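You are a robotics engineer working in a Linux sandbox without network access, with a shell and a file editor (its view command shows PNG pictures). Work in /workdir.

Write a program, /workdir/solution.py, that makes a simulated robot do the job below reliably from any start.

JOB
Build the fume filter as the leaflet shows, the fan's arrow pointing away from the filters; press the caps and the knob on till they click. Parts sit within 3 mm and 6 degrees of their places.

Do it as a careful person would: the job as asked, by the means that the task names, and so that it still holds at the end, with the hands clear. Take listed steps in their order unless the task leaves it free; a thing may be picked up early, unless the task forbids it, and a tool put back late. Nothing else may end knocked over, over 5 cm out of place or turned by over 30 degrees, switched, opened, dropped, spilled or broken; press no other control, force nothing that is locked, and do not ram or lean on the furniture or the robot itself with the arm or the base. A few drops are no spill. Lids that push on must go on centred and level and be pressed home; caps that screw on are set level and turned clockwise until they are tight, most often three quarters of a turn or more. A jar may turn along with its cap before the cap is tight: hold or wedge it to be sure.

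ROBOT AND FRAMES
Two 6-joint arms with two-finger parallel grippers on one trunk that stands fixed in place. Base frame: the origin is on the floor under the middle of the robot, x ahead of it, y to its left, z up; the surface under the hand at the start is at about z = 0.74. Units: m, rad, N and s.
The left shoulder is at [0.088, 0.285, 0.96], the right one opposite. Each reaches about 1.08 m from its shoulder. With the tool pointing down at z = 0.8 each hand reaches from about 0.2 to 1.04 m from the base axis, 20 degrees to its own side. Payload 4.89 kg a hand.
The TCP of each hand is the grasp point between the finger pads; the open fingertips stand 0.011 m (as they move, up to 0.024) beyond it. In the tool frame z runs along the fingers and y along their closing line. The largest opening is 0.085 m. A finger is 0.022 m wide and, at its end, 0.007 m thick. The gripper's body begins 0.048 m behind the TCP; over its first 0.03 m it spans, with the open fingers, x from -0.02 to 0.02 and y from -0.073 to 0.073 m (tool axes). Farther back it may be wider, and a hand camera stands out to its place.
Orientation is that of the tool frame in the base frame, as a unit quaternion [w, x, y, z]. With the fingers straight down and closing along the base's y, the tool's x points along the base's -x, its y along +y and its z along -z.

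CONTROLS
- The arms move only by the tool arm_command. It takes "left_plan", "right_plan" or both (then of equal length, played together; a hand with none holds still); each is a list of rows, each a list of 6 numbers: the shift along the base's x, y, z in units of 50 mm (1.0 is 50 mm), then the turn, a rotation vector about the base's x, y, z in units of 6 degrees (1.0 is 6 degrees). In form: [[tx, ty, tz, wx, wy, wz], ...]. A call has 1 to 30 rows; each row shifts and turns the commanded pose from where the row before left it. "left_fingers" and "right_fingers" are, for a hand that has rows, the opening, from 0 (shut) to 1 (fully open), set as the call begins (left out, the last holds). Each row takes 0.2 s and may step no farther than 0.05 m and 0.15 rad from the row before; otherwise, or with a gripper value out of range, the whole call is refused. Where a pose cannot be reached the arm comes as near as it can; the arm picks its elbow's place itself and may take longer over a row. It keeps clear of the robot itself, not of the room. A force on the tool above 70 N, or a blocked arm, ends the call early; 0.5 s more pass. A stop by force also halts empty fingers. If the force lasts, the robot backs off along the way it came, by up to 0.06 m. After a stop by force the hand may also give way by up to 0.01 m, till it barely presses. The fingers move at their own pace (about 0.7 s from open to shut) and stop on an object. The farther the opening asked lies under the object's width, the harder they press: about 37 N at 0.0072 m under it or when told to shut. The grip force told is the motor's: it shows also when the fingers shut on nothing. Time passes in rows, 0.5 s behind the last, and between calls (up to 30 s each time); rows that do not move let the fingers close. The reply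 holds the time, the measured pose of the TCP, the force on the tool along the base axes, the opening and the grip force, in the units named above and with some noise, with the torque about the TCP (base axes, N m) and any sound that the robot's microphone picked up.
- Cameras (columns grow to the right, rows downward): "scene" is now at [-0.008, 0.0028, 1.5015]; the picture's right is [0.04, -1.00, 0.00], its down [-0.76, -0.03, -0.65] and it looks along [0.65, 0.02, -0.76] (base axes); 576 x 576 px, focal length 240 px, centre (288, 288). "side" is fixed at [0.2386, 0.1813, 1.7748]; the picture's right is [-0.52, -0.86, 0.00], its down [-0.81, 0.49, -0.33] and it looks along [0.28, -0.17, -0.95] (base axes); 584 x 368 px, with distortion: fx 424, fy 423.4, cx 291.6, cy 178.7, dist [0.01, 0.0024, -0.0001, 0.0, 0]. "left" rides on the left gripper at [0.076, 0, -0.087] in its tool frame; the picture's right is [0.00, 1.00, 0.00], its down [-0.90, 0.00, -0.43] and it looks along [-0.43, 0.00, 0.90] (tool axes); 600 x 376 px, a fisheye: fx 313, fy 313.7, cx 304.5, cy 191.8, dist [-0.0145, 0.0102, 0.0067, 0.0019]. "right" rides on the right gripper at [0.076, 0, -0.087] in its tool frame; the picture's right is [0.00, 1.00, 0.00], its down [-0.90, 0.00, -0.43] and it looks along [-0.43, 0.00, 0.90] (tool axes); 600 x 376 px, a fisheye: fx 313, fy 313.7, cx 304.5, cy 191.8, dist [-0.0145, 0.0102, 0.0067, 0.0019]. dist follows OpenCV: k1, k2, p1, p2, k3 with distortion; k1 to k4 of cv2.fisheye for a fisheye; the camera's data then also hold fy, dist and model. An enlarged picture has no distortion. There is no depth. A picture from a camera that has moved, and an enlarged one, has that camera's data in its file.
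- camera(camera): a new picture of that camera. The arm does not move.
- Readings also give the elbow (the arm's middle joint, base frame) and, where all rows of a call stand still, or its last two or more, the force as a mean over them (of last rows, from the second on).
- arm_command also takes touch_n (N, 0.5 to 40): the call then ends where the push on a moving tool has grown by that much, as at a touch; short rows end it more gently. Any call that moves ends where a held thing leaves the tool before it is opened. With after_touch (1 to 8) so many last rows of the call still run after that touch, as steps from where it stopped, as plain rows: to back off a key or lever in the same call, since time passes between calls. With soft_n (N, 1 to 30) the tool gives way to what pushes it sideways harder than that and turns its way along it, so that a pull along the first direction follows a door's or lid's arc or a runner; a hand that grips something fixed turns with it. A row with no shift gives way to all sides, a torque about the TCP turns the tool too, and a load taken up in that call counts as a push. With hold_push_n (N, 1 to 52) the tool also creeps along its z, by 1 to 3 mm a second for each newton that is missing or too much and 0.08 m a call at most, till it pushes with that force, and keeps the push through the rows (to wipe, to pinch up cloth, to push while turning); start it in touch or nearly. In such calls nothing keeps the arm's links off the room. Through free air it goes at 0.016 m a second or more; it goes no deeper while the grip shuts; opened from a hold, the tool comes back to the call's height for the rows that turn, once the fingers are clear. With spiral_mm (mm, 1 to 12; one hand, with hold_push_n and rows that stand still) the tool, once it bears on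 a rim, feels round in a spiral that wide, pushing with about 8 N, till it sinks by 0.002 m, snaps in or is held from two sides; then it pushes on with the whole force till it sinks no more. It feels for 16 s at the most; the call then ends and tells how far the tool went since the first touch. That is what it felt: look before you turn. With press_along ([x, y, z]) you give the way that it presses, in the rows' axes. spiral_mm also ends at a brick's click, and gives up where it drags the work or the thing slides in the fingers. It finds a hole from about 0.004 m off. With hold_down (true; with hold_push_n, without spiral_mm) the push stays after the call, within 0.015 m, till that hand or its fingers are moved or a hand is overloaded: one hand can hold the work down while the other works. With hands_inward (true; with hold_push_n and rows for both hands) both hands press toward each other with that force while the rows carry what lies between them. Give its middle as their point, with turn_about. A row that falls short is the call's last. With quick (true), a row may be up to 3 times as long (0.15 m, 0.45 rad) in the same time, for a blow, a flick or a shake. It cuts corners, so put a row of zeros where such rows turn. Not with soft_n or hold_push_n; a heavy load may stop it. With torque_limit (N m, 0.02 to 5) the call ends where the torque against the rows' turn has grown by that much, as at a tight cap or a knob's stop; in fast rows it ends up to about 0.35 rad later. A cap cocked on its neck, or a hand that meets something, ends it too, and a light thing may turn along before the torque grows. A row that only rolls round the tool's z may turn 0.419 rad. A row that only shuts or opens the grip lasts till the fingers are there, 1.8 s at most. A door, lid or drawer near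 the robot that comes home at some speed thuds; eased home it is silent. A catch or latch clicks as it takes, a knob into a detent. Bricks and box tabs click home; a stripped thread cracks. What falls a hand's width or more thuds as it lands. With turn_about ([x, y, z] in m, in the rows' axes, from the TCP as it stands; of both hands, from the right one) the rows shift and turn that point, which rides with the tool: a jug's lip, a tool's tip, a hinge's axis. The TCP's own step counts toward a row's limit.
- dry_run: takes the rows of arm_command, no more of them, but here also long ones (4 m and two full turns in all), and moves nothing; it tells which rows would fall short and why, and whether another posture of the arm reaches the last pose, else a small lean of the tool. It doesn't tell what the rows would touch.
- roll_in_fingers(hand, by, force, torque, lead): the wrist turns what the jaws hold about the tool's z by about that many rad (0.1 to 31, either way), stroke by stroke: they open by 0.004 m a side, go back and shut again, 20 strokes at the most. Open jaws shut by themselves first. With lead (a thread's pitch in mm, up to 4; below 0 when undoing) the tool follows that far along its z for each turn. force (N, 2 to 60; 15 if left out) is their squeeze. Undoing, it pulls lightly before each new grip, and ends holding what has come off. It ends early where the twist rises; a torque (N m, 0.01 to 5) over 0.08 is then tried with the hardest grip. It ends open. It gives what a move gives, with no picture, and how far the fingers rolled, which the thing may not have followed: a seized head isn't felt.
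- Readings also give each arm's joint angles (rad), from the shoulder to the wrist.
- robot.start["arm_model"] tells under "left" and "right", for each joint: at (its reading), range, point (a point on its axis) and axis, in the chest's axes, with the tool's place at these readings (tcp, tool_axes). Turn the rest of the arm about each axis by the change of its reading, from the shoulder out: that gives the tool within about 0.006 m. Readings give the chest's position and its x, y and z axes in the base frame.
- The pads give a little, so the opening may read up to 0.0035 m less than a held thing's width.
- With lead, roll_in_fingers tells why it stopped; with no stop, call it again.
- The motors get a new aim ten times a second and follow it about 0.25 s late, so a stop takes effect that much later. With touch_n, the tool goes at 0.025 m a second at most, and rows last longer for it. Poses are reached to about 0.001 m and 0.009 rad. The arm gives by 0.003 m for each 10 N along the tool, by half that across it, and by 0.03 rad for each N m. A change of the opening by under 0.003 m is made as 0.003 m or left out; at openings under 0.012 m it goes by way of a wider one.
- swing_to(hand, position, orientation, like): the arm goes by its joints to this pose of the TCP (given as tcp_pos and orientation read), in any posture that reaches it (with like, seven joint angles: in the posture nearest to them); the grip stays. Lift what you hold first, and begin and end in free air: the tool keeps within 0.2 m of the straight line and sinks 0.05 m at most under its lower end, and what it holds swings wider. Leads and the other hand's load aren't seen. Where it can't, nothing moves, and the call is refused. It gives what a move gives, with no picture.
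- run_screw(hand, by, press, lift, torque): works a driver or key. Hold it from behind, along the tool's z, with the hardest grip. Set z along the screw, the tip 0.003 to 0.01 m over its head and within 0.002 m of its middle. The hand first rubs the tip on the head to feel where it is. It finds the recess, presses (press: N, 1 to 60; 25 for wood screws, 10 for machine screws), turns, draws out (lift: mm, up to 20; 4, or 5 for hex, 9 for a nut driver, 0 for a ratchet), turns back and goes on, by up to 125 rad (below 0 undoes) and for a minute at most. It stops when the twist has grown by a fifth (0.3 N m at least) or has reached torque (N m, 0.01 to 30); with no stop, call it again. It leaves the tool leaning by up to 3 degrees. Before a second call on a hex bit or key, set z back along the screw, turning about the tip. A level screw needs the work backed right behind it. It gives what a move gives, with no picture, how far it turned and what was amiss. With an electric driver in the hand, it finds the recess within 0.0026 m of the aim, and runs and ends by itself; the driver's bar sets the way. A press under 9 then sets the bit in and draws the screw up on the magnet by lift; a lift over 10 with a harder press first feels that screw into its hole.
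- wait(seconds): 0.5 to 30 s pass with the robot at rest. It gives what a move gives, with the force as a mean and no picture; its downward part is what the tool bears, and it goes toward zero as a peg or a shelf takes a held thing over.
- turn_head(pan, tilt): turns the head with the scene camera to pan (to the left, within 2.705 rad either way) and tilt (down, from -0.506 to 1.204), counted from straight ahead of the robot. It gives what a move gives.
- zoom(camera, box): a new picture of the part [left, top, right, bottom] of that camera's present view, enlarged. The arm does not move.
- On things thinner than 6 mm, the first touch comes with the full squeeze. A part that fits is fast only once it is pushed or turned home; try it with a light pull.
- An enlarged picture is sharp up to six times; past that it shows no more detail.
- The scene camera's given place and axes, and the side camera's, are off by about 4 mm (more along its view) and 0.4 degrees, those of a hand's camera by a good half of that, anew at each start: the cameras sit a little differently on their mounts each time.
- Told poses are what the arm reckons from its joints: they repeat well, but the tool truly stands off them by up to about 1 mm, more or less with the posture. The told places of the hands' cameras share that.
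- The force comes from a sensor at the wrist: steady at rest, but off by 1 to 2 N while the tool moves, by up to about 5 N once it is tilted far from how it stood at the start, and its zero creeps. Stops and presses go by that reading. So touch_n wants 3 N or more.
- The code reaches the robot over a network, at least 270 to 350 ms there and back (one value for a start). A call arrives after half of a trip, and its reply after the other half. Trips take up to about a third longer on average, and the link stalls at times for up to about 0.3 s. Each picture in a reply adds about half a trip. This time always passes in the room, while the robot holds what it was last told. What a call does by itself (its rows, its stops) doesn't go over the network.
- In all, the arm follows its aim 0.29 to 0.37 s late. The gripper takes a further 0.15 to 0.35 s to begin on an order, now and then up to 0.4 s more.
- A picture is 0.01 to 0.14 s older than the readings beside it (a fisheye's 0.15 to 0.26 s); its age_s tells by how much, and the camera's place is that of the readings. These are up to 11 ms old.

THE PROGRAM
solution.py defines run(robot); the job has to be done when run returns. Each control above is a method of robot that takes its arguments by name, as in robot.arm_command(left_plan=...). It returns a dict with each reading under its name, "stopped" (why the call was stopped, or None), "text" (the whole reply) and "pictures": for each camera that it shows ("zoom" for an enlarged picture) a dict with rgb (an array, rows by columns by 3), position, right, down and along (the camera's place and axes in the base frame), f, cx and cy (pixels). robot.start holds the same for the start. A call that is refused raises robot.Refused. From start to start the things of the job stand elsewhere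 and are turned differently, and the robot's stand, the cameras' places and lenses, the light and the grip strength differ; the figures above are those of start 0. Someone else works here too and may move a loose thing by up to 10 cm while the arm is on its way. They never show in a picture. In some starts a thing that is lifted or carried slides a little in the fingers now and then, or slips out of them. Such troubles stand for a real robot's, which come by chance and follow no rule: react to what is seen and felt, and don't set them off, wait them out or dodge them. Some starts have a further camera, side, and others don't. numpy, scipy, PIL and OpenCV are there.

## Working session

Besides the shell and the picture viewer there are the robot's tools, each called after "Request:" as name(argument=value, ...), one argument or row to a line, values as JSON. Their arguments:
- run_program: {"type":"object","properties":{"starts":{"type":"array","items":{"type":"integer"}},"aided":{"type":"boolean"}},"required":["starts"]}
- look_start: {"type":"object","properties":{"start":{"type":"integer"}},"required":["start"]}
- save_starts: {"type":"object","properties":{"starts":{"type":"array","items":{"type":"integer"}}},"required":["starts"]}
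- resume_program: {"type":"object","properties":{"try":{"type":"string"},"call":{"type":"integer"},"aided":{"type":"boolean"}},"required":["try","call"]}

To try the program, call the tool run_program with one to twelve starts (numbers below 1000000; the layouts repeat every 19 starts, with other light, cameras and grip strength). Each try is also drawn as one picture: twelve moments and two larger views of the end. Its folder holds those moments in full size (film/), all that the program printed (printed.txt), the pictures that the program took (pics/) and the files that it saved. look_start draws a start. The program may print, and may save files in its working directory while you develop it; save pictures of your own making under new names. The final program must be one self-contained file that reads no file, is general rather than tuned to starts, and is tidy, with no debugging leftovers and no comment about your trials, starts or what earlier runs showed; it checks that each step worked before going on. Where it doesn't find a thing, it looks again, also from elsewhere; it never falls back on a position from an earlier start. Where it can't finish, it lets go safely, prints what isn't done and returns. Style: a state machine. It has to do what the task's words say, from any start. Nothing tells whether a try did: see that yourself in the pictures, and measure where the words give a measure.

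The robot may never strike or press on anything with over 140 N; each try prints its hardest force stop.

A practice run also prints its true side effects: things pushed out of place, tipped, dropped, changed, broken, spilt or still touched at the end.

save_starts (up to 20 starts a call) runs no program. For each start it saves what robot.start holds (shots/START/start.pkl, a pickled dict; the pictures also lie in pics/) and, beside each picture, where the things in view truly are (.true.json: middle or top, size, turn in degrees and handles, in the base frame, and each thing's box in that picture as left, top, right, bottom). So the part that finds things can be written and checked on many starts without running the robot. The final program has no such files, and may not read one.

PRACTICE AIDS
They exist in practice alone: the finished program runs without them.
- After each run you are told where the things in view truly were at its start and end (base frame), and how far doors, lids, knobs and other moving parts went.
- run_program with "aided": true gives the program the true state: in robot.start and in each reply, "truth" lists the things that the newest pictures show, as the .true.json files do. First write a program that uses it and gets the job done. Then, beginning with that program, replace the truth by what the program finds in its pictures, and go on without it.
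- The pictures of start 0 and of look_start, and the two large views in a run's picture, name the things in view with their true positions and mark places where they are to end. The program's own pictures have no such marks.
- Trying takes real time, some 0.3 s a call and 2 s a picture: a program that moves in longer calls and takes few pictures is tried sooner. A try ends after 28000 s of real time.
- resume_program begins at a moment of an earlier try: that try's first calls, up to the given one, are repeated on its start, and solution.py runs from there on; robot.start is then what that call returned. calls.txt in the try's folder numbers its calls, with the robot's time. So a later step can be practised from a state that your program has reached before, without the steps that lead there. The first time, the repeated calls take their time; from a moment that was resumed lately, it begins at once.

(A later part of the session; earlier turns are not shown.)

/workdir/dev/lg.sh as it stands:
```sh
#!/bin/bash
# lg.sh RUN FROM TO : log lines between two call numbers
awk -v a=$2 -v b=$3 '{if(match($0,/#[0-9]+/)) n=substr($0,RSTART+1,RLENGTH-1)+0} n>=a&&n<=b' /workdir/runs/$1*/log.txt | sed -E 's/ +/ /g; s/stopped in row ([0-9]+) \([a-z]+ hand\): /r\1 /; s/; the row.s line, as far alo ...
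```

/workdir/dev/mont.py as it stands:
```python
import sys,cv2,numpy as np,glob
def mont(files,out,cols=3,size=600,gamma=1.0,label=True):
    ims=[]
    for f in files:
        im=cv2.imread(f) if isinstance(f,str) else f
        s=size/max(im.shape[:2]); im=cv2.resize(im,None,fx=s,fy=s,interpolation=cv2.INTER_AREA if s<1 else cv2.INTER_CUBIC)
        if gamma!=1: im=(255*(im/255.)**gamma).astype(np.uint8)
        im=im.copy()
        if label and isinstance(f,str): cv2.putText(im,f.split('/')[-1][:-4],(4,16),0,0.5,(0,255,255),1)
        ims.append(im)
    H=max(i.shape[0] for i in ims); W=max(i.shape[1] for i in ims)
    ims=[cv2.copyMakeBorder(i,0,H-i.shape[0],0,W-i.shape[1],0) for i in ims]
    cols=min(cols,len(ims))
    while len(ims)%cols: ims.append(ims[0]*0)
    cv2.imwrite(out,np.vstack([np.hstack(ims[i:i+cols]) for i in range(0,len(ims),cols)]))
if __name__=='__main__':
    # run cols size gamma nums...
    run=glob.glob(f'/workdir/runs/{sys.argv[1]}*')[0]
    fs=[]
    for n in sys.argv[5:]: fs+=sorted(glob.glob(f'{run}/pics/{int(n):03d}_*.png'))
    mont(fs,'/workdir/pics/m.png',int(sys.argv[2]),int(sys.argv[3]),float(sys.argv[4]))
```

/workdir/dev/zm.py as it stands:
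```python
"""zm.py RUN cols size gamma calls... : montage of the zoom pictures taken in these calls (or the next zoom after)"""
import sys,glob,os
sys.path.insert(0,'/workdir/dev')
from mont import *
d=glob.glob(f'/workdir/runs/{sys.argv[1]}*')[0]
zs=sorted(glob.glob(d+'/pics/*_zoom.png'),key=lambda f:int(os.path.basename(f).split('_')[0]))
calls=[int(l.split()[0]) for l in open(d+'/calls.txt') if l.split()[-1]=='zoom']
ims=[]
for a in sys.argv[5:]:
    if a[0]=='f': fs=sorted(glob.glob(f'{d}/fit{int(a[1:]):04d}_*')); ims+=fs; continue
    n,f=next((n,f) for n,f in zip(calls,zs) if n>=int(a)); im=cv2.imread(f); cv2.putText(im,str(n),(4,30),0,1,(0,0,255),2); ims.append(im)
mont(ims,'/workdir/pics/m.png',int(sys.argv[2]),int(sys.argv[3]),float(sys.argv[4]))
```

```bash
cd /workdir && sed -n 300,620p dev/src/50_task.py; cat dev/src/90_debug.py
```

```text
            return self.search
        self.move = self.easiest(parts)
        if np.isinf(self.move.cost):
            return self.doubt_part()
        self.use(self.move.arm)
        return self.inspect

    def tick_off(self, T):
        self.built.append((self.shape, inverse(self.base) @ T))
        self.steps.pop(0)
        self.visits, self.sweeps, self.fumbles, self.last_seen = Counter(), 0, 0, None
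        self.barred, self.shoves, self.phantoms, self.clutter = [], [], [], self.clutter[:0]
        return self.choose

    def doubt_part(self):
        self.loose.remove(self.part)
        self.phantoms.append((self.part.shape, self.part.pose))
        self.last_seen = self.part.pose[:3, 3]
        return self.search

    def search(self):
        """Looks for the next part: first where it was last, then all over the table, each time from other sides."""
        if self.last_seen is not None:
            centre, reach, variant, self.last_seen = self.last_seen, 0.16, 0, None
        else:
            centre = self.areas()[(self.sweeps + (self.shape in (POST, WINDOW, LID))) % 3]
            reach, variant = 0.25, (1, -1, 0)[self.sweeps // 3 % 3]
            self.sweeps += 1
            if self.sweeps % 3 == 0:
                self.phantoms = []
        pictures = self.views(centre, reach, variant)
        if np.linalg.norm(centre[:2] - self.base[:2, 3]) < 0.15:
            if not self.measure_base(pictures, 5):
                self.last_seen = centre
                return self.find_base
            self.undo_knocked(pictures)
            T, merit = sight(self.shape, self.seat, pictures, (0.6, 0.6, 0.3, 0.4, 0.4, 1), self.screens())
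            if self.shape.folds and merit > 0.75 and near(T, self.seat, SEATED, SQUARE) and not self.strays():
                return self.tick_off(T)
        self.take_stock(pictures, centre, 1.2 * reach)
        return self.choose

    def inspect(self):
        """Looks at the part and what stands around it from just above, and plans anew. The hands change only once."""
        arm, part = self.arm, self.part
        tool = self.move.start @ self.move.grasp.tool
        arm.travel(arm.aloft(shifted(tool, max(CARRY_Z - tool[2, 3] + 0.03, 0.06) / tool[2, 2] * tool[:3, 2])), FULL_OPENING)
        pictures, spread = [arm.look(corners(part.boxes), 0.03)], (4, 4, 1, 1.5, 1.5, 4) if part.merit > SURE else (4, 4, 2, 3, 3, 4)
        T, part.merit = sight(part.shape, part.pose, pictures, spread, self.screens(part))
        if not part.shape.folds:
            reverse, merit = sight(part.shape, part.pose @ pose(R=turn(np.pi * X)), pictures, spread, self.screens(part))
            T, part.merit = (reverse, merit) if merit > part.merit + 0.15 else (T, part.merit)
        if part.merit < SEEN + 0.05:
            return self.doubt_part()
        part.pose = rested(part.shape, T)
        self.clutter = np.vstack([self.clutter, find_clutter(pictures[0], part.pose, self.trays, self.boxes())])
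        move = self.easiest([part])
        if move.arm is not arm and part.inspector not in (None, arm):
            move = self.move
            move.start = closest(part.shape, part.pose, move.start)
        self.move, part.inspector = move, arm
        return self.approach if move.arm is arm and np.isfinite(move.cost) else self.choose

    def approach(self):
        """Lowers the fingers to the part by feel."""
        arm, grasp = self.arm, self.move.grasp
        tool = self.move.start @ grasp.tool
        above, up = arm.hover(tool), upward(tool)
        arrived = arm.travel(above, grasp.opening)
        if arrived:
            arm.settle(above, np.zeros(3), 0.005, 0.6 * MM, 0.012)
            if arm.shift((tool[2, 3] - arm.pose[2, 3]) / up[2] * up, 0.004, touch_n=5):
                arm.shift(1.5 * MM * up)
        if not arrived or arm.pose[2, 3] - tool[2, 3] > max(0.4 * grasp.depth, 2.5 * MM):
            self.bar(tool)
            arm.shift(0.04 * up)
            return self.choose
        return self.grip if grasp.width else self.shove

    def shove(self):
        """Slides the part along under the shut fingertips or in front of them."""
        arm, way = self.arm, (self.move.goal - self.move.start)[:3, 3]
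        self.shoves.append(self.move)
        self.fumbles = 0
        if self.move.grasp.depth:
            arm.play([STILL] * 4 + [np.r_[way / 12, 0, 0, 0]] * 12, hold_push_n=5, press_along=[0, 0, -1])
        else:
            arm.shift(way + distance(apply(arm.pose, np.vstack(gripper_skin(0))), self.part.boxes) * level(way), 0.004, touch_n=6)
            arm.shift(-4 * MM * level(way))
        arm.shift(0.04 * Z, 0.01)
        self.loose.remove(self.part)
        self.last_seen = self.move.goal[:3, 3]
        return self.search

    def grip(self):
        """Closes the fingers, checks the width of what they hold and lifts it, by feel where it might be fast on the base."""
        arm, move, shape, up = self.arm, self.move, self.part.shape, upward(self.arm.pose)
        guard = {"touch_n": 5} if self.part in self.strays() else {}
        arm.fingers(0)
        self.loose.remove(self.part)
        self.last_seen, self.misses = move.start[:3, 3], 0
        self.held = squeezed(inverse(arm.pose) @ move.start)
        fast = False
        if -4 * MM < arm.opening - move.grasp.width < 2.5 * MM:
            arm.load = placed(self.held, shape.boxes)
            fast = arm.shift(0.04 * up, 0.005 if guard else 0.01, **guard)
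            if not fast:
                return self.carry if move.final else self.hand_over if move.onward else self.set_down
            arm.move(move.start @ inverse(self.held))
        arm.load = []
        self.bar(arm.pose)
        arm.fingers(max(move.grasp.opening, arm.opening + 6 * MM))
        arm.shift(0.04 * up)
        return self.tick_off(move.start) if fast and near(move.start, self.seat, SEATED, np.pi) else self.search

    def hand_over(self):
        """Holds the part out in the air, where the other hand takes it with the grasp that it needs on the base."""
        giver, taker, grasp = self.arm, self.move.onward.arm, self.move.onward.grasp
        if not giver.travel(self.move.goal @ inverse(self.held)):
            return self.put_back
        T = giver.pose @ self.held
        back = T @ grasp.tool @ pose(-0.07 * Z)
        taker.move(back @ pose(-0.08 * Z), back, opening=FULL_OPENING)
        pictures = [self.look_at_load(), taker.look(corners(placed(T, self.shape.boxes)), 0.02)]
        for picture, arm in zip(pictures, (taker, giver)):
            picture.blockers += placed(arm.pose, gripper_boxes(arm.opening))
        seen, support = fit(self.shape, T, pictures, (4, 4, 4, 4, 4, 4))
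        T = seen if support > 0.4 else T
        back = T @ grasp.tool @ pose(-0.05 * Z)
        taker.move(back, opening=grasp.opening + 0.008)
        taker.settle(back, np.zeros(3), 0, 0.4 * MM, 0.012)
        if not taker.shift(difference(T @ grasp.tool, taker.pose)[:3], 0.004, touch_n=5):
            taker.fingers(0)
        taken = -4 * MM < taker.opening - grasp.width < 2.5 * MM
        leaving = giver if taken else taker
        if taken:
            self.arm, self.move, self.held = taker, self.move.onward, squeezed(inverse(taker.pose) @ T)
            giver.load, taker.load = [], placed(self.held, self.shape.boxes)
            standing = alike(self.shape, pose(self.free_spot(None) + self.shape.half[2] * Z))
            self.move.start = min(standing, key=lambda T: np.linalg.norm(difference(T @ grasp.tool, taker.rest)[3:]))
        leaving.fingers(leaving.opening + 0.014)
        leaving.shift(-0.08 * leaving.pose[:3, 2], 0.02)
        leaving.park()
        return self.carry if taken else self.put_back

    def set_down(self):
        """Stands the part on the table, to be taken with another grasp or by the other hand."""
        arm, move = self.arm, self.move
        self.barred.append(move.start @ move.grasp.tool)
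        arm.travel(arm.aloft(move.goal @ inverse(self.held)))
        self.measure_held([self.look_at_load()], self.part.shape is not WINDOW)
        above = shifted(move.goal, 0.028 * Z) @ inverse(self.held)
        arm.travel(above)
        arm.settle(above, self.held[:3, 3], 0.005, 0.5 * MM, 0.012)
        arm.shift(-0.036 * Z, 0.002, touch_n=4)
        self.part.pose = landed(self.part.shape, arm.pose @ self.held)
        self.loose.append(self.part)
        arm.load = []
        arm.fingers(move.grasp.opening)
        arm.shift(0.04 * Z, 0.02)
        self.last_seen = self.seat[:3, 3] if self.misses else self.part.pose[:3, 3]
        return self.search if self.misses else self.choose

    def put_back(self):
        """Gives up this try: the part goes to the free spot if it can stand there, else to where it was taken from."""
        move, shape, spot = self.move, self.part.shape, self.free_spot(None)
        rests = resting_poses(shape, spot)
        costs, which = hold_costs(shape, [let_go(shape, T) for T in rests], [move.grasp], self.arms, Relief(pose(spot), self.boxes() + self.trays))
        j = self.arms.index(self.arm)
        move.goal = rests[which[j, 0]] if np.isfinite(costs[j, 0]) else move.start
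        return self.set_down

    def carry(self):
        """Brings the part high over its place and makes sure that the base is still there."""
        self.arm.travel(self.arm.aloft(self.vantage(0)))
        if not self.look_past(self.doubt, close=False):
            return self.find_base
        self.doubt = 6
        return self.align

    def align(self):
        """Measures once more from close by and sets the part exactly over its place."""
        arm, entry = self.arm, ENTRY[self.shape] * MM
        view = self.vantage(entry + VANTAGE.get(self.shape, (0, 0, 20))[2] * MM)
        arm.move(shifted(view, max(arm.pose[2, 3] - view[2, 3], 0) * Z), view, view)
        if not self.look_past(1.5, close=True):
            return self.carry
        aside = turn(2.4 * self.misses * Z) @ X * 0.7 * MM * (self.misses > 1)
        goal = shifted(self.target(), (entry + 0.012) * Z + aside) @ inverse(self.held)
        arm.move(shifted(goal, (view[2, 3] - goal[2, 3]) * Z), goal, goal)
        foot = apply(self.held, -self.shape.half[2] * upper_axis(arm.pose @ self.held))
        arm.settle(goal, foot, 0.085 if ENTRY[self.shape] == SLOT else 0.008)
        return self.insert if near(arm.pose, goal, 4 * MM, 0.04) else self.put_back

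    def insert(self):
        """Lowers the part into its place by feel; a cap or the knob is then pressed till it clicks."""
        arm, entry, end = self.arm, ENTRY[self.shape] * MM, -2.5 * MM
        if self.shape is WINDOW:
            tips = apply(arm.pose, gripper_skin(self.move.grasp.width)[0])[:, 2].min()
            end = self.height() - (tips - self.seat[2, 3] - WINDOW.half[2]) + 0.5 * MM
        stages = [(entry - 4 * MM, 1.5 * MM), (max(end + 4 * MM, 12 * MM), 5 * MM)] * (entry > 0.02) + [(end, 1.5 * MM)]
        arm.clicked = False
        for height, step in stages:
            if arm.shift((height - self.height()) * Z, step, touch_n=6):
                break
        if self.shape in (CAP, KNOB):
            arm.play([STILL] * 10, hold_push_n=35, press_along=[0, 0, -1])
        highest = max(end, 0) + (10 * MM if arm.clicked or entry > 0.02 else SEATED)
        if self.height() > highest and entry < 0.02:
            self.measure_held([self.look_at_load()])
        if self.height() < highest:
            return self.release
        self.misses += 1
        arm.shift((entry + 0.015 - self.height()) * Z, 0.01)
        return self.carry if self.misses < 5 else self.put_back

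    def release(self):
        self.arm.load = []
        self.arm.fingers(self.move.grasp.release)
        self.arm.shift(0.03 * Z, 0.01)
        return self.check

    def check(self):
        """Looks whether the part sits in its place, stands too high or isn't there. What has clicked needs no look."""
        arm, shape, seat = self.arm, self.shape, self.target()
        if arm.clicked and not shape.folds:
            return self.tick_off(seat)
        arm.travel(arm.aloft(shifted(seat @ self.move.grasp.tool, (0.05 + WINDOW_DROP * (shape is WINDOW)) * Z)))
        arm.fingers(FULL_OPENING)
        pictures = [arm.look(corners(placed(seat, shape.boxes)), 0.03)]
        self.measure_base(pictures, 2, placed(seat, shape.boxes))
        seat, pictures = self.target(), pictures + [self.side_view() for _ in range(shape is WINDOW)]
        T, support = fit(shape, seat, pictures, (0.6, 0.6, 0.3, 0.4, 0.4, 3 if shape is POST else 0.6), self.screens())
        for rise in np.arange(0.005, min(ENTRY[shape] * MM + 0.003, 0.04), 0.01):
            high, better = fit(shape, shifted(seat, rise * Z), pictures, (1, 1, 4, 1, 1, 3), self.screens())
            if better > support + 0.06:
                T, support = high, better
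        if support < (0.45 if not shape.folds else 0.55 if shape is POST else 0.7):
            self.last_seen = seat[:3, 3]
            return self.search
        if near(T, seat, SEATED, SQUARE) and (shape.folds or self.visits[self.press]):
            return self.tick_off(T)
        self.part.pose = T
        if self.visits[self.press] < 2:
            return self.press
        self.loose.append(self.part)
        return self.choose

    def press(self):
        """Pushes a part that stands too high down with the shut fingers."""
        arm, shape = self.arm, self.shape
        top = self.part.pose[:3, 3] + shape.half[2] * Z
        tool = pose(top, (self.target() @ self.move.grasp.tool)[:3, :3])
        tool = shifted(tool, (0.012 - apply(tool, gripper_skin(0)[0])[:, 2].min() + top[2]) * Z - fingertip(0) * tool[:3, 2] * [1, 1, 0])
        arm.travel(tool, 0)
        arm.shift((self.seat[2, 3] + shape.half[2] - top[2] - 0.014) * Z, 0.002, touch_n=8)
        arm.play([STILL] * 10, hold_push_n=12 if shape.folds else 45, press_along=[0, 0, -1])
        arm.shift(0.03 * Z, 0.01)
        return self.check

    def recover(self):
        """The part has slipped out: it has either dropped into its place or has to be found again."""
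        fallen = self.arm.pose @ self.held
        self.last_seen, self.arm.clicked = fallen[:3, 3], False
        self.arm.shift(0.03 * Z, 0.01)
        return self.check if self.move.final and np.linalg.norm(difference(fallen, self.seat)[:2]) < 5 * MM else self.search

    def finish(self):
        """Puts down what is still held and takes the hands away."""
        if self.arm.load:
            self.put_back()()
        for arm in self.arms:
            arm.park()


def same(shape, A, B, shift, angle):
    return any(near(T, B, shift, angle) for T in alike(shape, A))


def closest(shape, A, B):
    """Of the poses in which a shape looks as at A, the one that is turned most like B."""
    return min(alike(shape, A), key=lambda T: np.linalg.norm(difference(T, B)[3:]))


def squeezed(held):
    """A part's pose in the tool frame once the pads have centred it and turned it flat against them."""
    across = max(AXES, key=lambda axis: held[1, :3] @ axis)
    return pose(held[:3, 3] * [1, 0, 1], turn(swing(held[:3, :3] @ across, Y)) @ held[:3, :3])


def landed(shape, T):
    """Where a part comes to rest that is let go just above the table or a tray."""
    height = bottom(shape, T) - TABLE_Z
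    return rested(shape, shifted(T, (TRAY * (height > TRAY - 1.5 * MM) - height) * Z))


def mouth(post, toward):
    """The upper end of the post's slot that faces a point."""
    faces = [apply(post, POST.half * (axis + upper_axis(post))) for axis in (X, -X, Y, -Y)]
    return min(faces, key=lambda face: np.linalg.norm(face - toward))


def run(robot):
    Job(robot).run()


# ======== development hooks (not part of the final program)
import pickle, time, traceback, os
np.set_printoptions(precision=2, suppress=True, linewidth=200, sign=' ')
STOPLEN = 400
_LOG = open('log.txt', 'w')
_S = dict(t=0, n=0, pics=0, job=None, state='')
def log(*a):
    print(*a, file=_LOG, flush=True)
def _show(T):
    return np.r_[T[:3, 3] * 1000, np.degrees(turn_of(T[:3, :3]))]
def _d(A, B):
    d = difference(A, B); return np.r_[d[:3] * 1000, np.degrees(d[3:])]
class _Robot:
    def __init__(s, r): s.r = r; s.start = r.start; s.Refused = r.Refused
    def __getattr__(s, k):
        def call(**kw):
            _S['n'] += 1
            job = _S['job']
            if DROP and k == 'arm_command' and job and job.arm.load and _S.get('drop') is not None and job.arm.name + '_plan' in kw and _S['state'] in ('grip', 'carry', 'align', 'set_down', 'hand_over'):
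                key = job.arm.name + '_plan'; rows = kw[key]
                if len(rows) > _S['drop']:
                    n = _S['drop']; _S['drop'] = None; log('    INJECT', n)
                    if n: s.r.arm_command(**{key: rows[:n]}); _S['n'] += 1
                    s.r.arm_command(**{key: (rows[n:n + 3] + [STILL])[:3], job.arm.name + '_fingers': min((job.arm.opening + .012) / FULL_OPENING, 1)}); _S['n'] += 1
                    rep = s.r.arm_command(**{key: [STILL] * 4, job.arm.name + '_fingers': 0 if job.arm.opening < .05 else 1})
                    rep['stopped'] = 'it has left the tool'
                    return rep
                _S['drop'] -= len(rows)
            rep = getattr(s.r, k)(**kw)
            _S['t'] = rep.get('t', _S['t'])
            if k == 'zoom': _S['pics'] += 1
            if k == 'arm_command':
                h = 'left' if 'left_plan' in kw else 'right'
                extra = ' '.join(f'{a[-7:]}={np.round(b, 2)}' for a, b in kw.items() if 'plan' not in a)
                notes = [l for l in rep['text'].split('\n') if not l.startswith(('t:', 'left_', 'right_', 'chest', 'head', 'left joints allow', 'right joints allow', 'stopped', 'hardest press', 'stops so far'))]
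                hp = [l for l in rep['text'].split('\n') if l.startswith('hardest press')]
                if hp and hp != _S.get('hp'): _S['hp'] = hp; notes += hp
                log(f"    #{_S['n']} {_S['t']:.0f}s {h[0]} {len(kw[h + '_plan'])}r", extra or '', np.array(rep[h + '_tcp_pos']) * 1000, 'F', np.array(rep[h + '_ft_force']),
                    'o', round(rep[h + '_opening'] * 1000, 1), str(rep['stopped'] or '').replace('the force on the tool changed by as much as was asked', 'TOUCH').replace('the commanded pose now lies on', '')[:STOPLEN], ' '.join(notes)[:300])
            return rep
        return call
_fit = fit
def fit(shape, start, pictures, spread, others=(), axes=np.eye(3)):
    T, q = _fit(shape, start, pictures, spread, others, axes)
    if _S['state'] not in ('get_ready', 'search', 'find_base'):
        d = _d(T, start); log(f"    fit#{_S['n']} {shape.name} s={spread[0]} q={q:.2f}", np.r_[d[:3] @ axes, d[3:] @ axes])
        if DRAW and (spread[:2] not in ((4, 0.35), (1, 1)) or q > 0.8):
            pic = pictures[-1]; im = (255 * (pic.rgb[..., ::-1] / 255) ** .7).astype(np.uint8).copy()
            pts, al = outline(shape, T, pic, others)[:2]
            for p, r in zip(pic.project(pts - al * .6), pic.project(pts + al * .6)):
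                cv2.line(im, tuple((p * 16).astype(int).tolist()), tuple((r * 16).astype(int).tolist()), (255, 0, 255), 1, cv2.LINE_AA, 4)
            cv2.imwrite(f"fit{_S['n']:04d}_{shape.name.split()[-1]}{spread[0]}.jpg", im, [cv2.IMWRITE_JPEG_QUALITY, 85])
    return T, q
_settle = Arm.settle
def settle(self, goal, point, *a, **k):
    n = _S['n']; _settle(self, goal, point, *a, **k)
    log('    settled', _S['n'] - n, (apply(self.pose, point) - apply(goal, point)) * 1000, _d(self.pose, goal)[3:])
Arm.settle = settle
_stock = Job.take_stock
def take_stock(self, pictures, centre, reach):
    before = list(self.loose); old = [p.pose for p in before]; _stock(self, pictures, centre, reach)
    log('   stock', (centre * 1000).round(), 'new:', ' | '.join(f'{p.shape.name} {p.merit:.2f} {_show(p.pose).round().astype(int).tolist()}' for p in self.loose if p not in before),
        'gone:', [p.shape.name for p in before if p not in self.loose], 'moved:', [(p.shape.name, _d(p.pose, T).round().astype(int).tolist()) for p, T in zip(before, old) if p.pose is not T])
Job.take_stock = take_stock
_sight = sight
def sight(shape, start, pictures, spread, others):
    T, m = _sight(shape, start, pictures, spread, others)
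    if _S['state'] == 'inspect': log(f'    merit={m:.2f}')
    return T, m
_SHAPES = dict(BASE=BASE, POST=POST, LID=LID, SCREEN=SCREEN, PLEATED=PLEATED, CARBON=CARBON, FAN=FAN, GRILLE=GRILLE, WINDOW=WINDOW, CAP=CAP, KNOB=KNOB)
def _snapshot(job):
    nm = {v: k for k, v in _SHAPES.items()}
    return dict(base=job.base, leaflet=job.leaflet, trays=job.trays, loose=[(nm[p.shape], p.pose, p.merit, None) for p in job.loose], built=[(nm[s], T) for s, T in job.built],
                steps=[(nm[s], T) for s, T in job.steps], arms=[(a.correction, a.middle, a.lens, a.mount, a.shoulder) for a in job.arms], n=_S['n'], clutter=job.clutter, barred=job.barred)
_enter = Job.enter
def enter(self, state):
    _S['state'] = name = state.__name__; _S['job'] = self
    if DROP and name == 'grip':
        rng = _S.setdefault('rng', np.random.default_rng(int(abs(self.arms[0].correction[0, 3]) * 1e9)))
        done = _S.setdefault('dropped', set()); first = len(self.built) not in done; done.add(len(self.built))
        _S['drop'] = (3 if rng.random() < .5 else int(rng.integers(6, 36))) if first and rng.random() < DROP * (1 if self.shape.folds else .6) else None
    if DROP and name == 'search' and self.visits[state] >= 16: raise GiveUp('not found')
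    if name in ('choose', 'search') and self.steps:
        snap = _snapshot(self)
        if _S.get('lens'): snap['arms'] = [(a, b, None, d, e) for a, b, c, d, e in snap['arms']]
        _S['lens'] = 1
        pickle.dump(snap, open(f"snap{_S['n']:04d}.pkl", 'wb'))
        if len(self.built) >= STOP_AFTER: return None
    extra = ''
    if name == 'approach':
        m = self.move; extra = f"{m.arm.name} cost {m.cost:.1f} final {m.final or m.onward and 'Hand' or not m.grasp.width and ('Drag' if m.grasp.depth else 'Push')} tilt {np.degrees(np.arccos(-(m.start @ m.grasp.tool)[2, 2] * .9999999)):.0f} of {m.part.shape.name} way {(m.goal[:2, 3] - m.start[:2, 3]).round(3).tolist()} at {_show(m.start).round()}"
    if name in ('release', 'insert', 'recover') or name == 'carry' and self.misses: extra = f'height {self.height() * 1000:.1f}'
    if name == 'recover': extra += f' at {_show(self.arm.pose @ self.held).round()}'
    log(f"{name} [{len(self.built)} {self.shape.name if self.steps else ''}] #{_S['n']} {_S['t']:.0f}s cpu {time.process_time():.0f}", extra)
    return _enter(self, state)
Job.enter = enter
_run = run
def run(robot):
    if RESUME:
        import base64, zlib
        snap = pickle.loads(zlib.decompress(base64.b64decode(RESUME)))
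        robot.start['pictures'] = {n: dict(a[2], rgb=np.zeros((376, 600, 3))) for n, a in zip(('left', 'right'), snap['arms'])}
        robot.start['arm_model'] = {n: dict(point=[a[4] - robot.start['chest position']]) for n, a in zip(('left', 'right'), snap['arms'])}
        _S['n'] = snap['n']
        def find_base(job):
            job.base, job.leaflet, job.trays = snap['base'], snap['leaflet'], snap['trays']
            job.loose = [Part(_SHAPES[s], T, m) for s, T, m, c in snap['loose']]; job.ready = True
            job.built, job.steps = ([(_SHAPES[s], T) for s, T in snap[k]] for k in ('built', 'steps'))
            for arm, a in zip(job.arms, snap['arms']):
                arm.correction, arm.middle, arm.mount, arm.keep_out = a[0], a[1], a[3], job.leaflet
            return job.choose
        Job.find_base = find_base
    try:
        _run(_Robot(robot))
    except Exception:
        log(traceback.format_exc()); print(traceback.format_exc()[-600:])
    print(f"end t={_S['t']:.0f} calls={_S['n']} pics={_S['pics']} cpu={time.process_time():.0f}")
```

```bash
cd /workdir && cat dev/lab.py | head -120; cat dev/reg.py; cat dev/cases.py | head -80; cat dev/ins.py; cat dev/build.py
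```

```text
"""dev helpers: load sources, data, draw overlays"""
import glob,pickle,json,sys,os
for f in sorted(glob.glob('/workdir/dev/src/[0-7]*.py')): exec(compile(open(f).read(),f,'exec'),globals())
sys.path.insert(0,'/workdir/dev')
from mont import mont
np.set_printoptions(precision=2,suppress=True,linewidth=160)
class Cam:
    def __init__(s): s.correction=np.eye(4)
def load8(path):
    d=pickle.load(open(path,'rb')); cams={n:Cam() for n in('left','right',None)}
    for p in d['pics']:
        p['pic']=Picture(p['data'],cams[p['hand']],placed(p['tool'],gripper_boxes(p['opening'])) if p['hand'] else [])
    d['cams']=cams
    return d
def draw(pic,items,gamma=0.7,up=1):
    im=(255*(pic.rgb[...,::-1]/255)**gamma).astype(np.uint8).copy()
    if up!=1: im=cv2.resize(im,None,fx=up,fy=up,interpolation=cv2.INTER_CUBIC)
    for it in items:
        shape,T=it[:2]; others=it[2] if len(it)>2 else ()
        pts,al,out,sh,_=outline(shape,T,pic,others)
        if not len(pts): continue
        a=(pic.project(pts-al*0.6)+.5)*up-.5; b=(pic.project(pts+al*0.6)+.5)*up-.5
        for p,q in zip(a,b): cv2.line(im,tuple((p*16).astype(int).tolist()),tuple((q*16).astype(int).tolist()),(255,0,255),1,cv2.LINE_AA,4)
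    return im
def show(T): return np.r_[T[:3,3]*1000,np.degrees(turn_of(T[:3,:3]))]
def dimfit(builder,D,free,groups,widths,spread,cam_sig=(1e-9,1e-9),others=(),verbose=True):
    """groups: list of dict(T,pics,cam); joint fit of dims, poses, camera corrections"""
    n=len(free)
    for g in groups: g.setdefault('T0',g['T'].copy())
    for width in np.array(widths)*MM:
        S=builder(D); dE=[]
        for k in free:
            for eps in(1e-3,-1e-3):
                E2=builder({**D,k:D[k]+eps}).edges
                if E2.shape==S.edges.shape: dE.append((E2-S.edges)/eps); break
            else: dE.append(S.edges*0)
        dE=np.array(dE).reshape(n,*S.edges.shape)
        N=n+12*len(groups); H=np.zeros((N,N)); b=np.zeros(N); H[:n,:n]+=np.eye(n)/2.0**2; res=[]
        for gi,g in enumerate(groups):
            sl=np.r_[np.arange(n),n+12*gi+np.arange(12)]
            st=np.diag(1/np.square(list(g.get('spread',spread))+[cam_sig[0]]*3+[cam_sig[1]]*3))
            T=g['T']; c=g['cam'].correction
            gone=np.r_[T[:3,3]-g['T0'][:3,3],turn_of(T[:3,:3]@g['T0'][:3,:3].T),c[:3,3],turn_of(c[:3,:3])]*np.r_[np.ones(6),np.ones(6)*(cam_sig[0]>1e-8)]
            H[np.ix_(sl[n:],sl[n:])]+=st; b[sl[n:]]-=st@gone
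            for pic in g['pics']:
                J,offs,ws,sc=probe(S,T,pic,g.get('others',others),np.diag([width]*3+[0]*3))
                if not len(J): continue
                _,_,out,_,keep=outline(S,T,pic,g.get('others',others))
                Jd=np.stack([((dE[i][keep,:3]@T[:3,:3].T+dE[i][keep,12:13]*out)*J[:,:3]).sum(1) for i in range(n)],1) if n else np.zeros((len(J),0))
                J=np.c_[Jd,J]
                ag=ws/(1+(offs/np.hypot(1.2,width*sc)[:,None])**2)**2; bi=ag.argmax(1); r_=np.arange(len(J))
                off,w=offs[r_,bi],ag[r_,bi]/np.hypot(.8,.3*MM*sc)**2
                H[np.ix_(sl,sl)]+=J.T@(J*w[:,None]); b[sl]+=J.T@(w*off); res.append(np.c_[off,w])
        x=np.linalg.solve(H,b)
        for i,k in enumerate(free): D[k]+=x[i]
        for gi,g in enumerate(groups):
            s=x[n+12*gi:n+12*gi+12]; g['T']=nudged(g['T'],s[:6]); g['cam'].correction=g['cam'].correction@pose(s[6:9],turn(s[9:]))
    sd=np.sqrt(np.diag(np.linalg.inv(H)))[:n]; res=np.vstack(res)
    if verbose: print(' '.join(f'{k}={D[k]:.2f}({s:.2f})' for k,s in zip(free,sd)),'| median px',np.median(np.abs(res[:,0])).round(2))
def run_pics(run,nums=None):
    """Pictures of a run's zooms (hand cameras), with the corrections of its first snapshot"""
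    d=glob.glob(f'/workdir/runs/{run}*')[0]; snap=pickle.load(open(sorted(glob.glob(d+'/snap*.pkl'))[0],'rb'))
    zs=sorted(glob.glob(d+'/pics/*_zoom.json'),key=lambda f:int(os.path.basename(f).split('_')[0]))
    calls=[int(l.split()[0]) for l in open(d+'/calls.txt') if l.split()[-1]=='zoom']
    hand,o,state={}, {}, ('l',85)
    import re
    lines={int(m.group(1)):(m.group(2),float(m.group(3))) for m in (re.match(r'\s+#(\d+) \d+s ([lr]) .* o ([\d.]+)',l) for l in open(d+'/log.txt')) if m}
    out={}
    for n,f in zip(calls,zs):
        if nums is not None and n not in nums: continue
        data=json.load(open(f)); data['rgb']=cv2.imread(f[:-4]+'png')[...,::-1]
        if len(data['rgb'])!=600: continue
        h,op=lines[max(k for k in lines if k<n)]; a=snap['arms'][h=='r']; cam=Cam(); cam.correction=a[0]
        out[n]=Picture(data,cam,placed(camera_pose(data)@inverse(a[3]),gripper_boxes(op/1000)))
    return out,snap
SH=dict(BASE=BASE, POST=POST, LID=LID, SCREEN=SCREEN, PLEATED=PLEATED, CARBON=CARBON, FAN=FAN, GRILLE=GRILLE, WINDOW=WINDOW, CAP=CAP, KNOB=KNOB)
class FakeRobot:
    class Refused(Exception): pass
    def __init__(s): s.start=pickle.load(open('/workdir/shots/0/start.pkl','rb'))
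def job_at(run,n):
    """a Job as it was at the last snapshot at or before call n"""
    d=glob.glob(f'/workdir/runs/{run}*')[0]; f=[f for f in sorted(glob.glob(d+'/snap*.pkl')) if int(f[-8:-4])<=n][-1]
    snap=pickle.load(open(f,'rb')); job=Job(FakeRobot())
    job.base,job.leaflet=snap['base'],snap['leaflet']; job.loose=[Part(SH[s],T,m) for s,T,m,c in snap['loose']]; job.ready=True; job.clutter=snap.get('clutter',job.clutter); job.barred=snap.get('barred',[])
    job.built,job.steps=([(SH[s],T) for s,T in snap[k]] for k in('built','steps'))
    job.trays=snap['trays'] if 'trays' in snap else old_trays(run,job); job.exact=int(snap['n'])==n and 'trays' in snap
    for arm,a in zip(job.arms,snap['arms']):
        arm.correction,arm.middle,arm.mount,arm.keep_out,arm.shoulder=a[0],a[1],a[3],job.leaflet,a[4]; arm.pose=arm.aloft(arm.rest)
    return job
def old_trays(run,job):
    f=glob.glob(f'/workdir/runs/{run}*')[0]+'/trays.pkl'
    if not os.path.exists(f):
        pics,snap=run_pics(run,range(1,45)); P=[pics[k] for k in sorted(pics)]; j=Job(FakeRobot()); j.base,j.leaflet=snap['base'],snap['leaflet']
        pickle.dump([b for area in j.areas()[:2] for b in find_tray(P[5:8]+P[13:16],area,j.screens())],open(f,'wb'))
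    return pickle.load(open(f,'rb'))
"""reg.py [pattern] [k/n]: replays the first searches after drops with the present finder"""
from cases import *
import time
def short(p): return f"{p.shape.name.split()[-1]} {p.merit:.2f} {show(p.pose).round().astype(int).tolist()}".replace(', ',',')
def replay(c,plan=True):
    job,P=load(c); before=list(job.loose); old=[p.pose for p in before]; t=time.time(); nb=len(job.built)
    if np.linalg.norm(c['centre'][:2]-job.base[:2,3])<.15 and job.measure_base(P,5): job.undo_knocked(P)
    job.take_stock(P,c['centre'],.192)
    new=[p for p in job.loose if p not in before]
    was=[f for f in c['found'] if NAME[f[0]] is c['shape']]
    same_=[p for p in new if was and np.linalg.norm(p.pose[:3,3]*1000-was[0][2][:3])<5]
    s=f"{c['run'][2:].replace('start','')} {c['n']} "+(f"= {same_[0].shape.name.split()[-1]} {was[0][1]}>{same_[0].merit:.2f}" if same_ else f"WAS {[(f[1],f[2][:3].tolist()) for f in was]}")
    s+=' '+' | '.join(short(p) for p in new if p not in same_)
    gone=[p.shape.name for p in before if p not in job.loose]; mv=[(p.shape.name.split()[-1],(difference(p.pose,T)*([1000]*3+[57]*3)).round().astype(int).tolist()) for p,T in zip(before,old) if p.pose is not T]
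    print(s,*(['gone',gone] if gone else []),*(['moved',mv] if mv else []),*(['UNDONE'] if len(job.built)<nb else []),f'{time.time()-t:.0f}s',flush=True)
    return job,P
if __name__=='__main__':
    C=[c for c in all_cases(sys.argv[1]) if c['prev'] in('recover','check','grip')]; k,n=map(int,sys.argv[2].split('/'))
    for c in C[k::n]: replay(c)
"""cases.py : lists all searches of the runs: (run, call, centre, reach, shape, what was found then)"""
from lab import *
import re
NAME={v.name:v for v in SH.values()}
def searches(run):
    L=open(f'/workdir/runs/{run}/log.txt').read().split('\n'); out=[]; carried=None; prev=''
    for i,l in enumerate(L):
        m=re.match(r'(\w+) \[(\d+) ?(.*?)\] #(\d+)',l)
        if not m: continue
        st,k,name,n=m.groups()
        if st=='choose': carried=None
        if st=='approach': at=np.array([float(x) for x in l[l.rindex('[')+1:l.rindex(']')].replace('-',' -').split()])
        if st=='grip': carried=at[:3]*MM
        if st=='inspect': carried='insp'
        if st=='search':
            s=next((x for x in L[i:i+30] if x.startswith('   stock')),None)
            if s:
                c=np.array([float(x) for x in s[s.index('[')+1:s.index(']')].replace('-',' -').split()])*MM
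                found=[(a,float(b),np.array(eval(c_))) for a,b,c_ in re.findall(r'(?:new: |\| )([a-z ]+) ([\d.]+) (\[.*?\])',s)]
                out.append(dict(run=run,n=int(n),centre=c,shape=NAME[name],found=found,carried=carried,prev=prev))
        prev=st
    return out
def load(case):
    job=job_at(case['run'],case['n']); pics,_=run_pics(case['run'],range(case['n'],case['n']+9)); P=[pics[k] for k in sorted(pics) if k>case['n']][:3]
    if isinstance(case['carried'],np.ndarray) and not job.exact:
        job.loose.remove(min((p for p in job.loose if p.shape is case['shape']),key=lambda p:np.linalg.norm(p.pose[:3,3]-case['carried'])))
    return job,P
def all_cases(pat='01[4-9]*'):
    return [c for d in sorted(glob.glob('/workdir/runs/'+pat)) if os.path.exists(d+'/log.txt') for c in searches(os.path.basename(d))]
if __name__=='__main__':
    for c in all_cases():
        if c['prev'] in('recover','check','grip'): print(c['run'][2:].replace('start',''),c['n'],c['prev'][:3],c['shape'].name.split()[-1],(c['centre'][:2]*1000).astype(int),[(a.split()[-1],b,p.tolist()) for a,b,p in c['found']])
import sys,glob,re
for d in sorted(glob.glob(f'/workdir/runs/{sys.argv[1]}*')):
    L=open(d+'/log.txt').read().split('\n'); out=[]
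    for i,l in enumerate(L):
        if l.startswith('grip') and sys.argv[2] in l:
            z0=float(re.search(r'\[ ?([-\d.]+) +([-\d.]+) +([-\d.]+) *\]',L[i+1]).group(3))
        if l.startswith('insert') and sys.argv[2] in l:
            k=i+1
            while L[k].startswith('    #') and 'TOUCH' not in L[k] and 'touch_n' in L[k+1]: k+=1
            m=re.search(r'(\d+)r .*?\[ ?([-\d.]+) +([-\d.]+) +([-\d.]+) *\] F \[ *([-\d.]+) +([-\d.]+) +([-\d.]+)',L[k])
            r=re.search(r'row (\d+)',L[k])
            if m: out.append(f"{float(m.group(4))-z0:.1f}({r.group(1) if r else '-'}/{m.group(1)},{m.group(7)})")
    print(d.split('/')[-1],' '.join(out))
"""build.py [final] [stop=N] [draw=0] [resume=RUNDIR:CALL]"""
import sys,glob,pickle,zlib,base64
o=dict(a.split('=') if '=' in a else (a,1) for a in sys.argv[1:])
s=''.join(open(f).read() for f in sorted(glob.glob('/workdir/dev/src/[0-7]*.py')))
if 'final' not in o:
    res=''
    if 'resume' in o:
        d,n=o['resume'].split(':'); d=glob.glob(f'/workdir/runs/{d}*')[0]
        snap=pickle.load(open(f'{d}/snap{int(n):04d}.pkl','rb')); first=pickle.load(open(sorted(glob.glob(d+'/snap*.pkl'))[0],'rb'))
        snap['arms']=[(a[0],a[1],{k:v for k,v in f[2].items() if k!='rgb'},a[3],a[4]) for a,f in zip(snap['arms'],first['arms'])]
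        res=base64.b64encode(zlib.compress(pickle.dumps(snap))).decode()
    s+=f"\nDROP, STOP_AFTER, DRAW, RESUME = {o.get('drop',0)}, {o.get('stop',99)}, {o.get('draw',1)}, {res!r}\n"+open('/workdir/dev/src/90_debug.py').read()
compile(s,'solution.py','exec'); open('/workdir/solution.py','w').write(s); print(len(s.splitlines()),'lines')
```

```bash
cd /workdir && dev/lg.sh 018_start137 640 745 220 | grep -v '^    #' | head -60
```

```text
 #640 1463s l 15r [ 663.4 125. 903.7] F [ 0.1 -0.4 -0.2] o 16.0 
 fit#642 assembly s=6 q=0.53 [ 0.65 -0.47 -0.62 0.01 -0.06 -0.29]
 fit#642 cap s=0.6 q=0.64 [ 0.13 0.74 0.14 0.21 0.08 0.01]
 fit#642 cap s=4 q=0.60 [-0.87 0.56 1.87 0.19 1.42 0.02]
 fit#642 cap s=4 q=0.60 [-0.21 0.53 -4.25 0.15 2.11 0.01]
 fit#642 cap s=4 q=0.59 [ 0.17 0.45 -10.06 0.05 4.46 0.01]
align [17 cap] #642 1463s cpu 172 
 #643 1466s l 5r [ 664.7 123.4 906.9] F [-0.2 -0.1 -0.2] o 16.0 
 fit#645 assembly s=1.5 q=0.55 [ 0.9 0.11 -0.78 0. -0.05 0.32]
 fit#645 cap s=0.6 q=0.67 [ 0.21 0.31 0.14 0.19 0.03 0.01]
 fit#645 cap s=4 q=0.62 [-2.07 -0.22 3.15 -0.11 7.82 -0. ]
 fit#645 cap s=4 q=0.65 [-0.09 0.16 -4.49 0.21 1.77 0.02]
 fit#645 cap s=4 q=0.57 [ 0.22 0.37 -10.19 0.07 0.99 0. ]
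 #646 1469s l 5r [ 664.7 122.8 887.9] F [ 0.6 -0.1 0. ] o 16.0 
 #647 1471s l 7r [ 665.1 123.9 888.2] F [-0.7 -0.7 0.1] o 16.0 
 #648 1474s l 7r [ 665.3 122.7 888.1] F [ 0.2 -0.8 0.1] o 16.0 
 #649 1476s l 7r [ 664.9 123. 888.6] F [ 0.2 -0.7 0.4] o 16.0 
 settled 3 [-0.13 -0.01 0.54] [ 0.06 0.06 -0.18]
insert [17 cap] #649 1476s cpu 172 height 20.7
 #650 1480s l 17r touch_n=6 [ 664.9 123.4 868.3] F [-0.3 0.4 -1.7] o 16.0 r16 TOUCH heard: snap
 #651 1483s l 10r _push_n=35 s_along=[ 0 0 -1] [ 665.4 123.3 865.4] F [-9.9 3.7 34. ] o 16.0 
release [17 cap] #651 1483s cpu 172 height -2.5
 #652 1486s l 5r fingers=0.23 [ 665.6 123.6 865.4] F [-0.5 -0.3 0.5] o 19.2 
 #653 1487s l 1r [ 665.6 123.6 865.4] F [-0.4 -0.3 0.4] o 19.2 
 #654 1489s l 5r [ 665.1 123. 878.9] F [-0.4 -0.3 -1.2] o 19.2 
check [17 cap] #654 1489s cpu 172 
choose [18 knob] #654 1489s cpu 172 
inspect [18 knob] #654 1489s cpu 173 
 #655 1494s l 14r fingers=1.0 [ 645.8 218.4 906.1] F [ 1. 0.9 -2.5] o 85.2 
 fit#656 knob s=4 q=0.51 [-0.93 0.48 1.53 -0.09 -0.01 2.34]
 merit=0.10
search [18 knob] #656 1494s cpu 173 
 #657 1500s l 21r fingers=1.0 [ 596.7 103.7 1043.2] F [-0.7 -0.3 0. ] o 85.2 
 #659 1504s l 14r fingers=1.0 [ 710.9 179.9 1025.4] F [ 0.2 -0.5 0. ] o 85.2 
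 #661 1508s l 14r fingers=1.0 [ 595.6 257. 1044.2] F [ 0.1 0.3 -1.4] o 85.2 
 stock [ 667. 181. 751.] new: knob 0.61 [540, 285, 760, 79, -78, 64] gone: [] moved: []
choose [18 knob] #662 1508s cpu 183 
inspect [18 knob] #662 1508s cpu 184 
 #663 1522s l 13r fingers=1.0 [ 539.6 279. 905.3] F [ 0.2 -0.6 0.1] o 85.2 
 fit#664 knob s=4 q=0.33 [-1.72 1.59 -0.05 -1.2 0.06 -2.01]
 merit=0.13
search [18 knob] #664 1522s cpu 184 
 #665 1528s l 25r fingers=1.0 [ 470.1 207.7 1044.7] F [-0.9 -0.2 0.4] o 85.2 
 #667 1533s l 14r fingers=1.0 [ 583.2 283.9 1024.6] F [-0.2 -0.8 0.2] o 85.2 
 #669 1537s l 14r fingers=1.0 [ 468.6 360.2 1044.2] F [ 0.4 -0.3 -0.8] o 85.2 
 stock [ 540. 285. 760.] new: knob 0.82 [668, 179, 751, 69, -69, 69] gone: [] moved: []
choose [18 knob] #670 1537s cpu 192 
inspect [18 knob] #670 1537s cpu 193 
 #671 1550s l 13r fingers=1.0 [ 668. 207.2 905.2] F [ 0.8 0.4 -0.5] o 85.2 
 fit#672 knob s=4 q=0.60 [-0.83 -0.08 0.08 -0.65 0.04 -0.74]
 merit=0.79
approach [18 knob] #672 1550s cpu 194 left cost 13.1 final False tilt 10 of knob way [-0.138, -0.15] at [667. 179. 751. 69. -70. 69.]
 #673 1554s l 7r fingers=0.38 [ 666.8 181.7 870.2] F [ 0.2 0.4 -0.9] o 32.8 
 settled 0 [-0.11 -0.26 0.2 ] [ 0.1 0.08 0.04]
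 #674 1560s l 27r touch_n=5 [ 666.8 181.3 773.8] F [ 0.7 -0.2 0.3] o 32.8 r27 TOUCH 
 #675 1561s l 2r [ 666.8 181.4 774.8] F [ 0.7 0.3 -1.1] o 32.8 
grip [18 knob] #675 1561s cpu 194 
 #676 1564s l 5r fingers=0.0 [ 666.8 181.4 774.8] F [ 0.7 0.3 -0.9] o 22.0 
 #677 1565s l 1r [ 666.8 181.4 774.7] F [ 0.8 0.3 -1. ] o 22.0 
 #678 1567s l 6r [ 666.5 181.2 814.8] F [ 0.5 -0.1 -1.5] o 22.0 
```

```bash
cd /workdir && dev/lg.sh 018_start137 678 760 200 | grep -v '^    #\|^ #\|^ fit\|settled' | head -50; python3 dev/zm.py 018_start137 4 300 0.7 656 664 672 687 696 711 721 737
```

```text
set_down [18 knob] #678 1567s cpu 194 
choose [18 knob] #685 1583s cpu 194 
inspect [18 knob] #685 1583s cpu 195 
 merit=0.29
search [18 knob] #687 1588s cpu 195 
 stock [ 529. 28. 751.] new: knob 0.81 [528, 26, 751, -48, -84, -46] gone: [] moved: []
choose [18 knob] #694 1606s cpu 206 
inspect [18 knob] #694 1606s cpu 207 
 merit=0.55
approach [18 knob] #696 1623s cpu 208 right cost 8.3 final False tilt 45 of knob way [0.001, 0.002] at [528. 27. 751. -47. -81. -47.]
grip [18 knob] #698 1635s cpu 208 
set_down [18 knob] #701 1640s cpu 208 
choose [18 knob] #709 1660s cpu 209 
inspect [18 knob] #709 1660s cpu 209 
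 merit=0.14
search [18 knob] #711 1665s cpu 209 
 stock [ 529. 30. 748.] new: knob 0.83 [528, 31, 748, -180, 0, 0] gone: [] moved: []
choose [18 knob] #718 1682s cpu 212 
inspect [18 knob] #719 1691s cpu 213 
 merit=0.64
approach [18 knob] #721 1696s cpu 215 right cost 16.3 final False tilt 45 of knob way [-0.0, -0.0] at [ 529. 29. 748. -142. -111. -0.]
grip [18 knob] #724 1709s cpu 215 
set_down [18 knob] #727 1715s cpu 215 
choose [18 knob] #735 1736s cpu 215 
inspect [18 knob] #735 1736s cpu 216 
 merit=1.00
approach [18 knob] #737 1742s cpu 217 right cost 8.3 final False tilt 45 of knob way [0.0, -0.0] at [529. 29. 751. -90. -53. -90.]
grip [18 knob] #739 1752s cpu 217 
set_down [18 knob] #742 1758s cpu 217 
choose [18 knob] #749 1776s cpu 217 
inspect [18 knob] #749 1776s cpu 218 
 merit=0.84
approach [18 knob] #751 1780s cpu 218 right cost 0.3 final True tilt 10 of knob way [0.104, -0.079] at [528. 28. 748. -0. -0. 30.]
grip [18 knob] #753 1790s cpu 218 
carry [18 knob] #756 1795s cpu 218 
align [18 knob] #759 1799s cpu 219 
```

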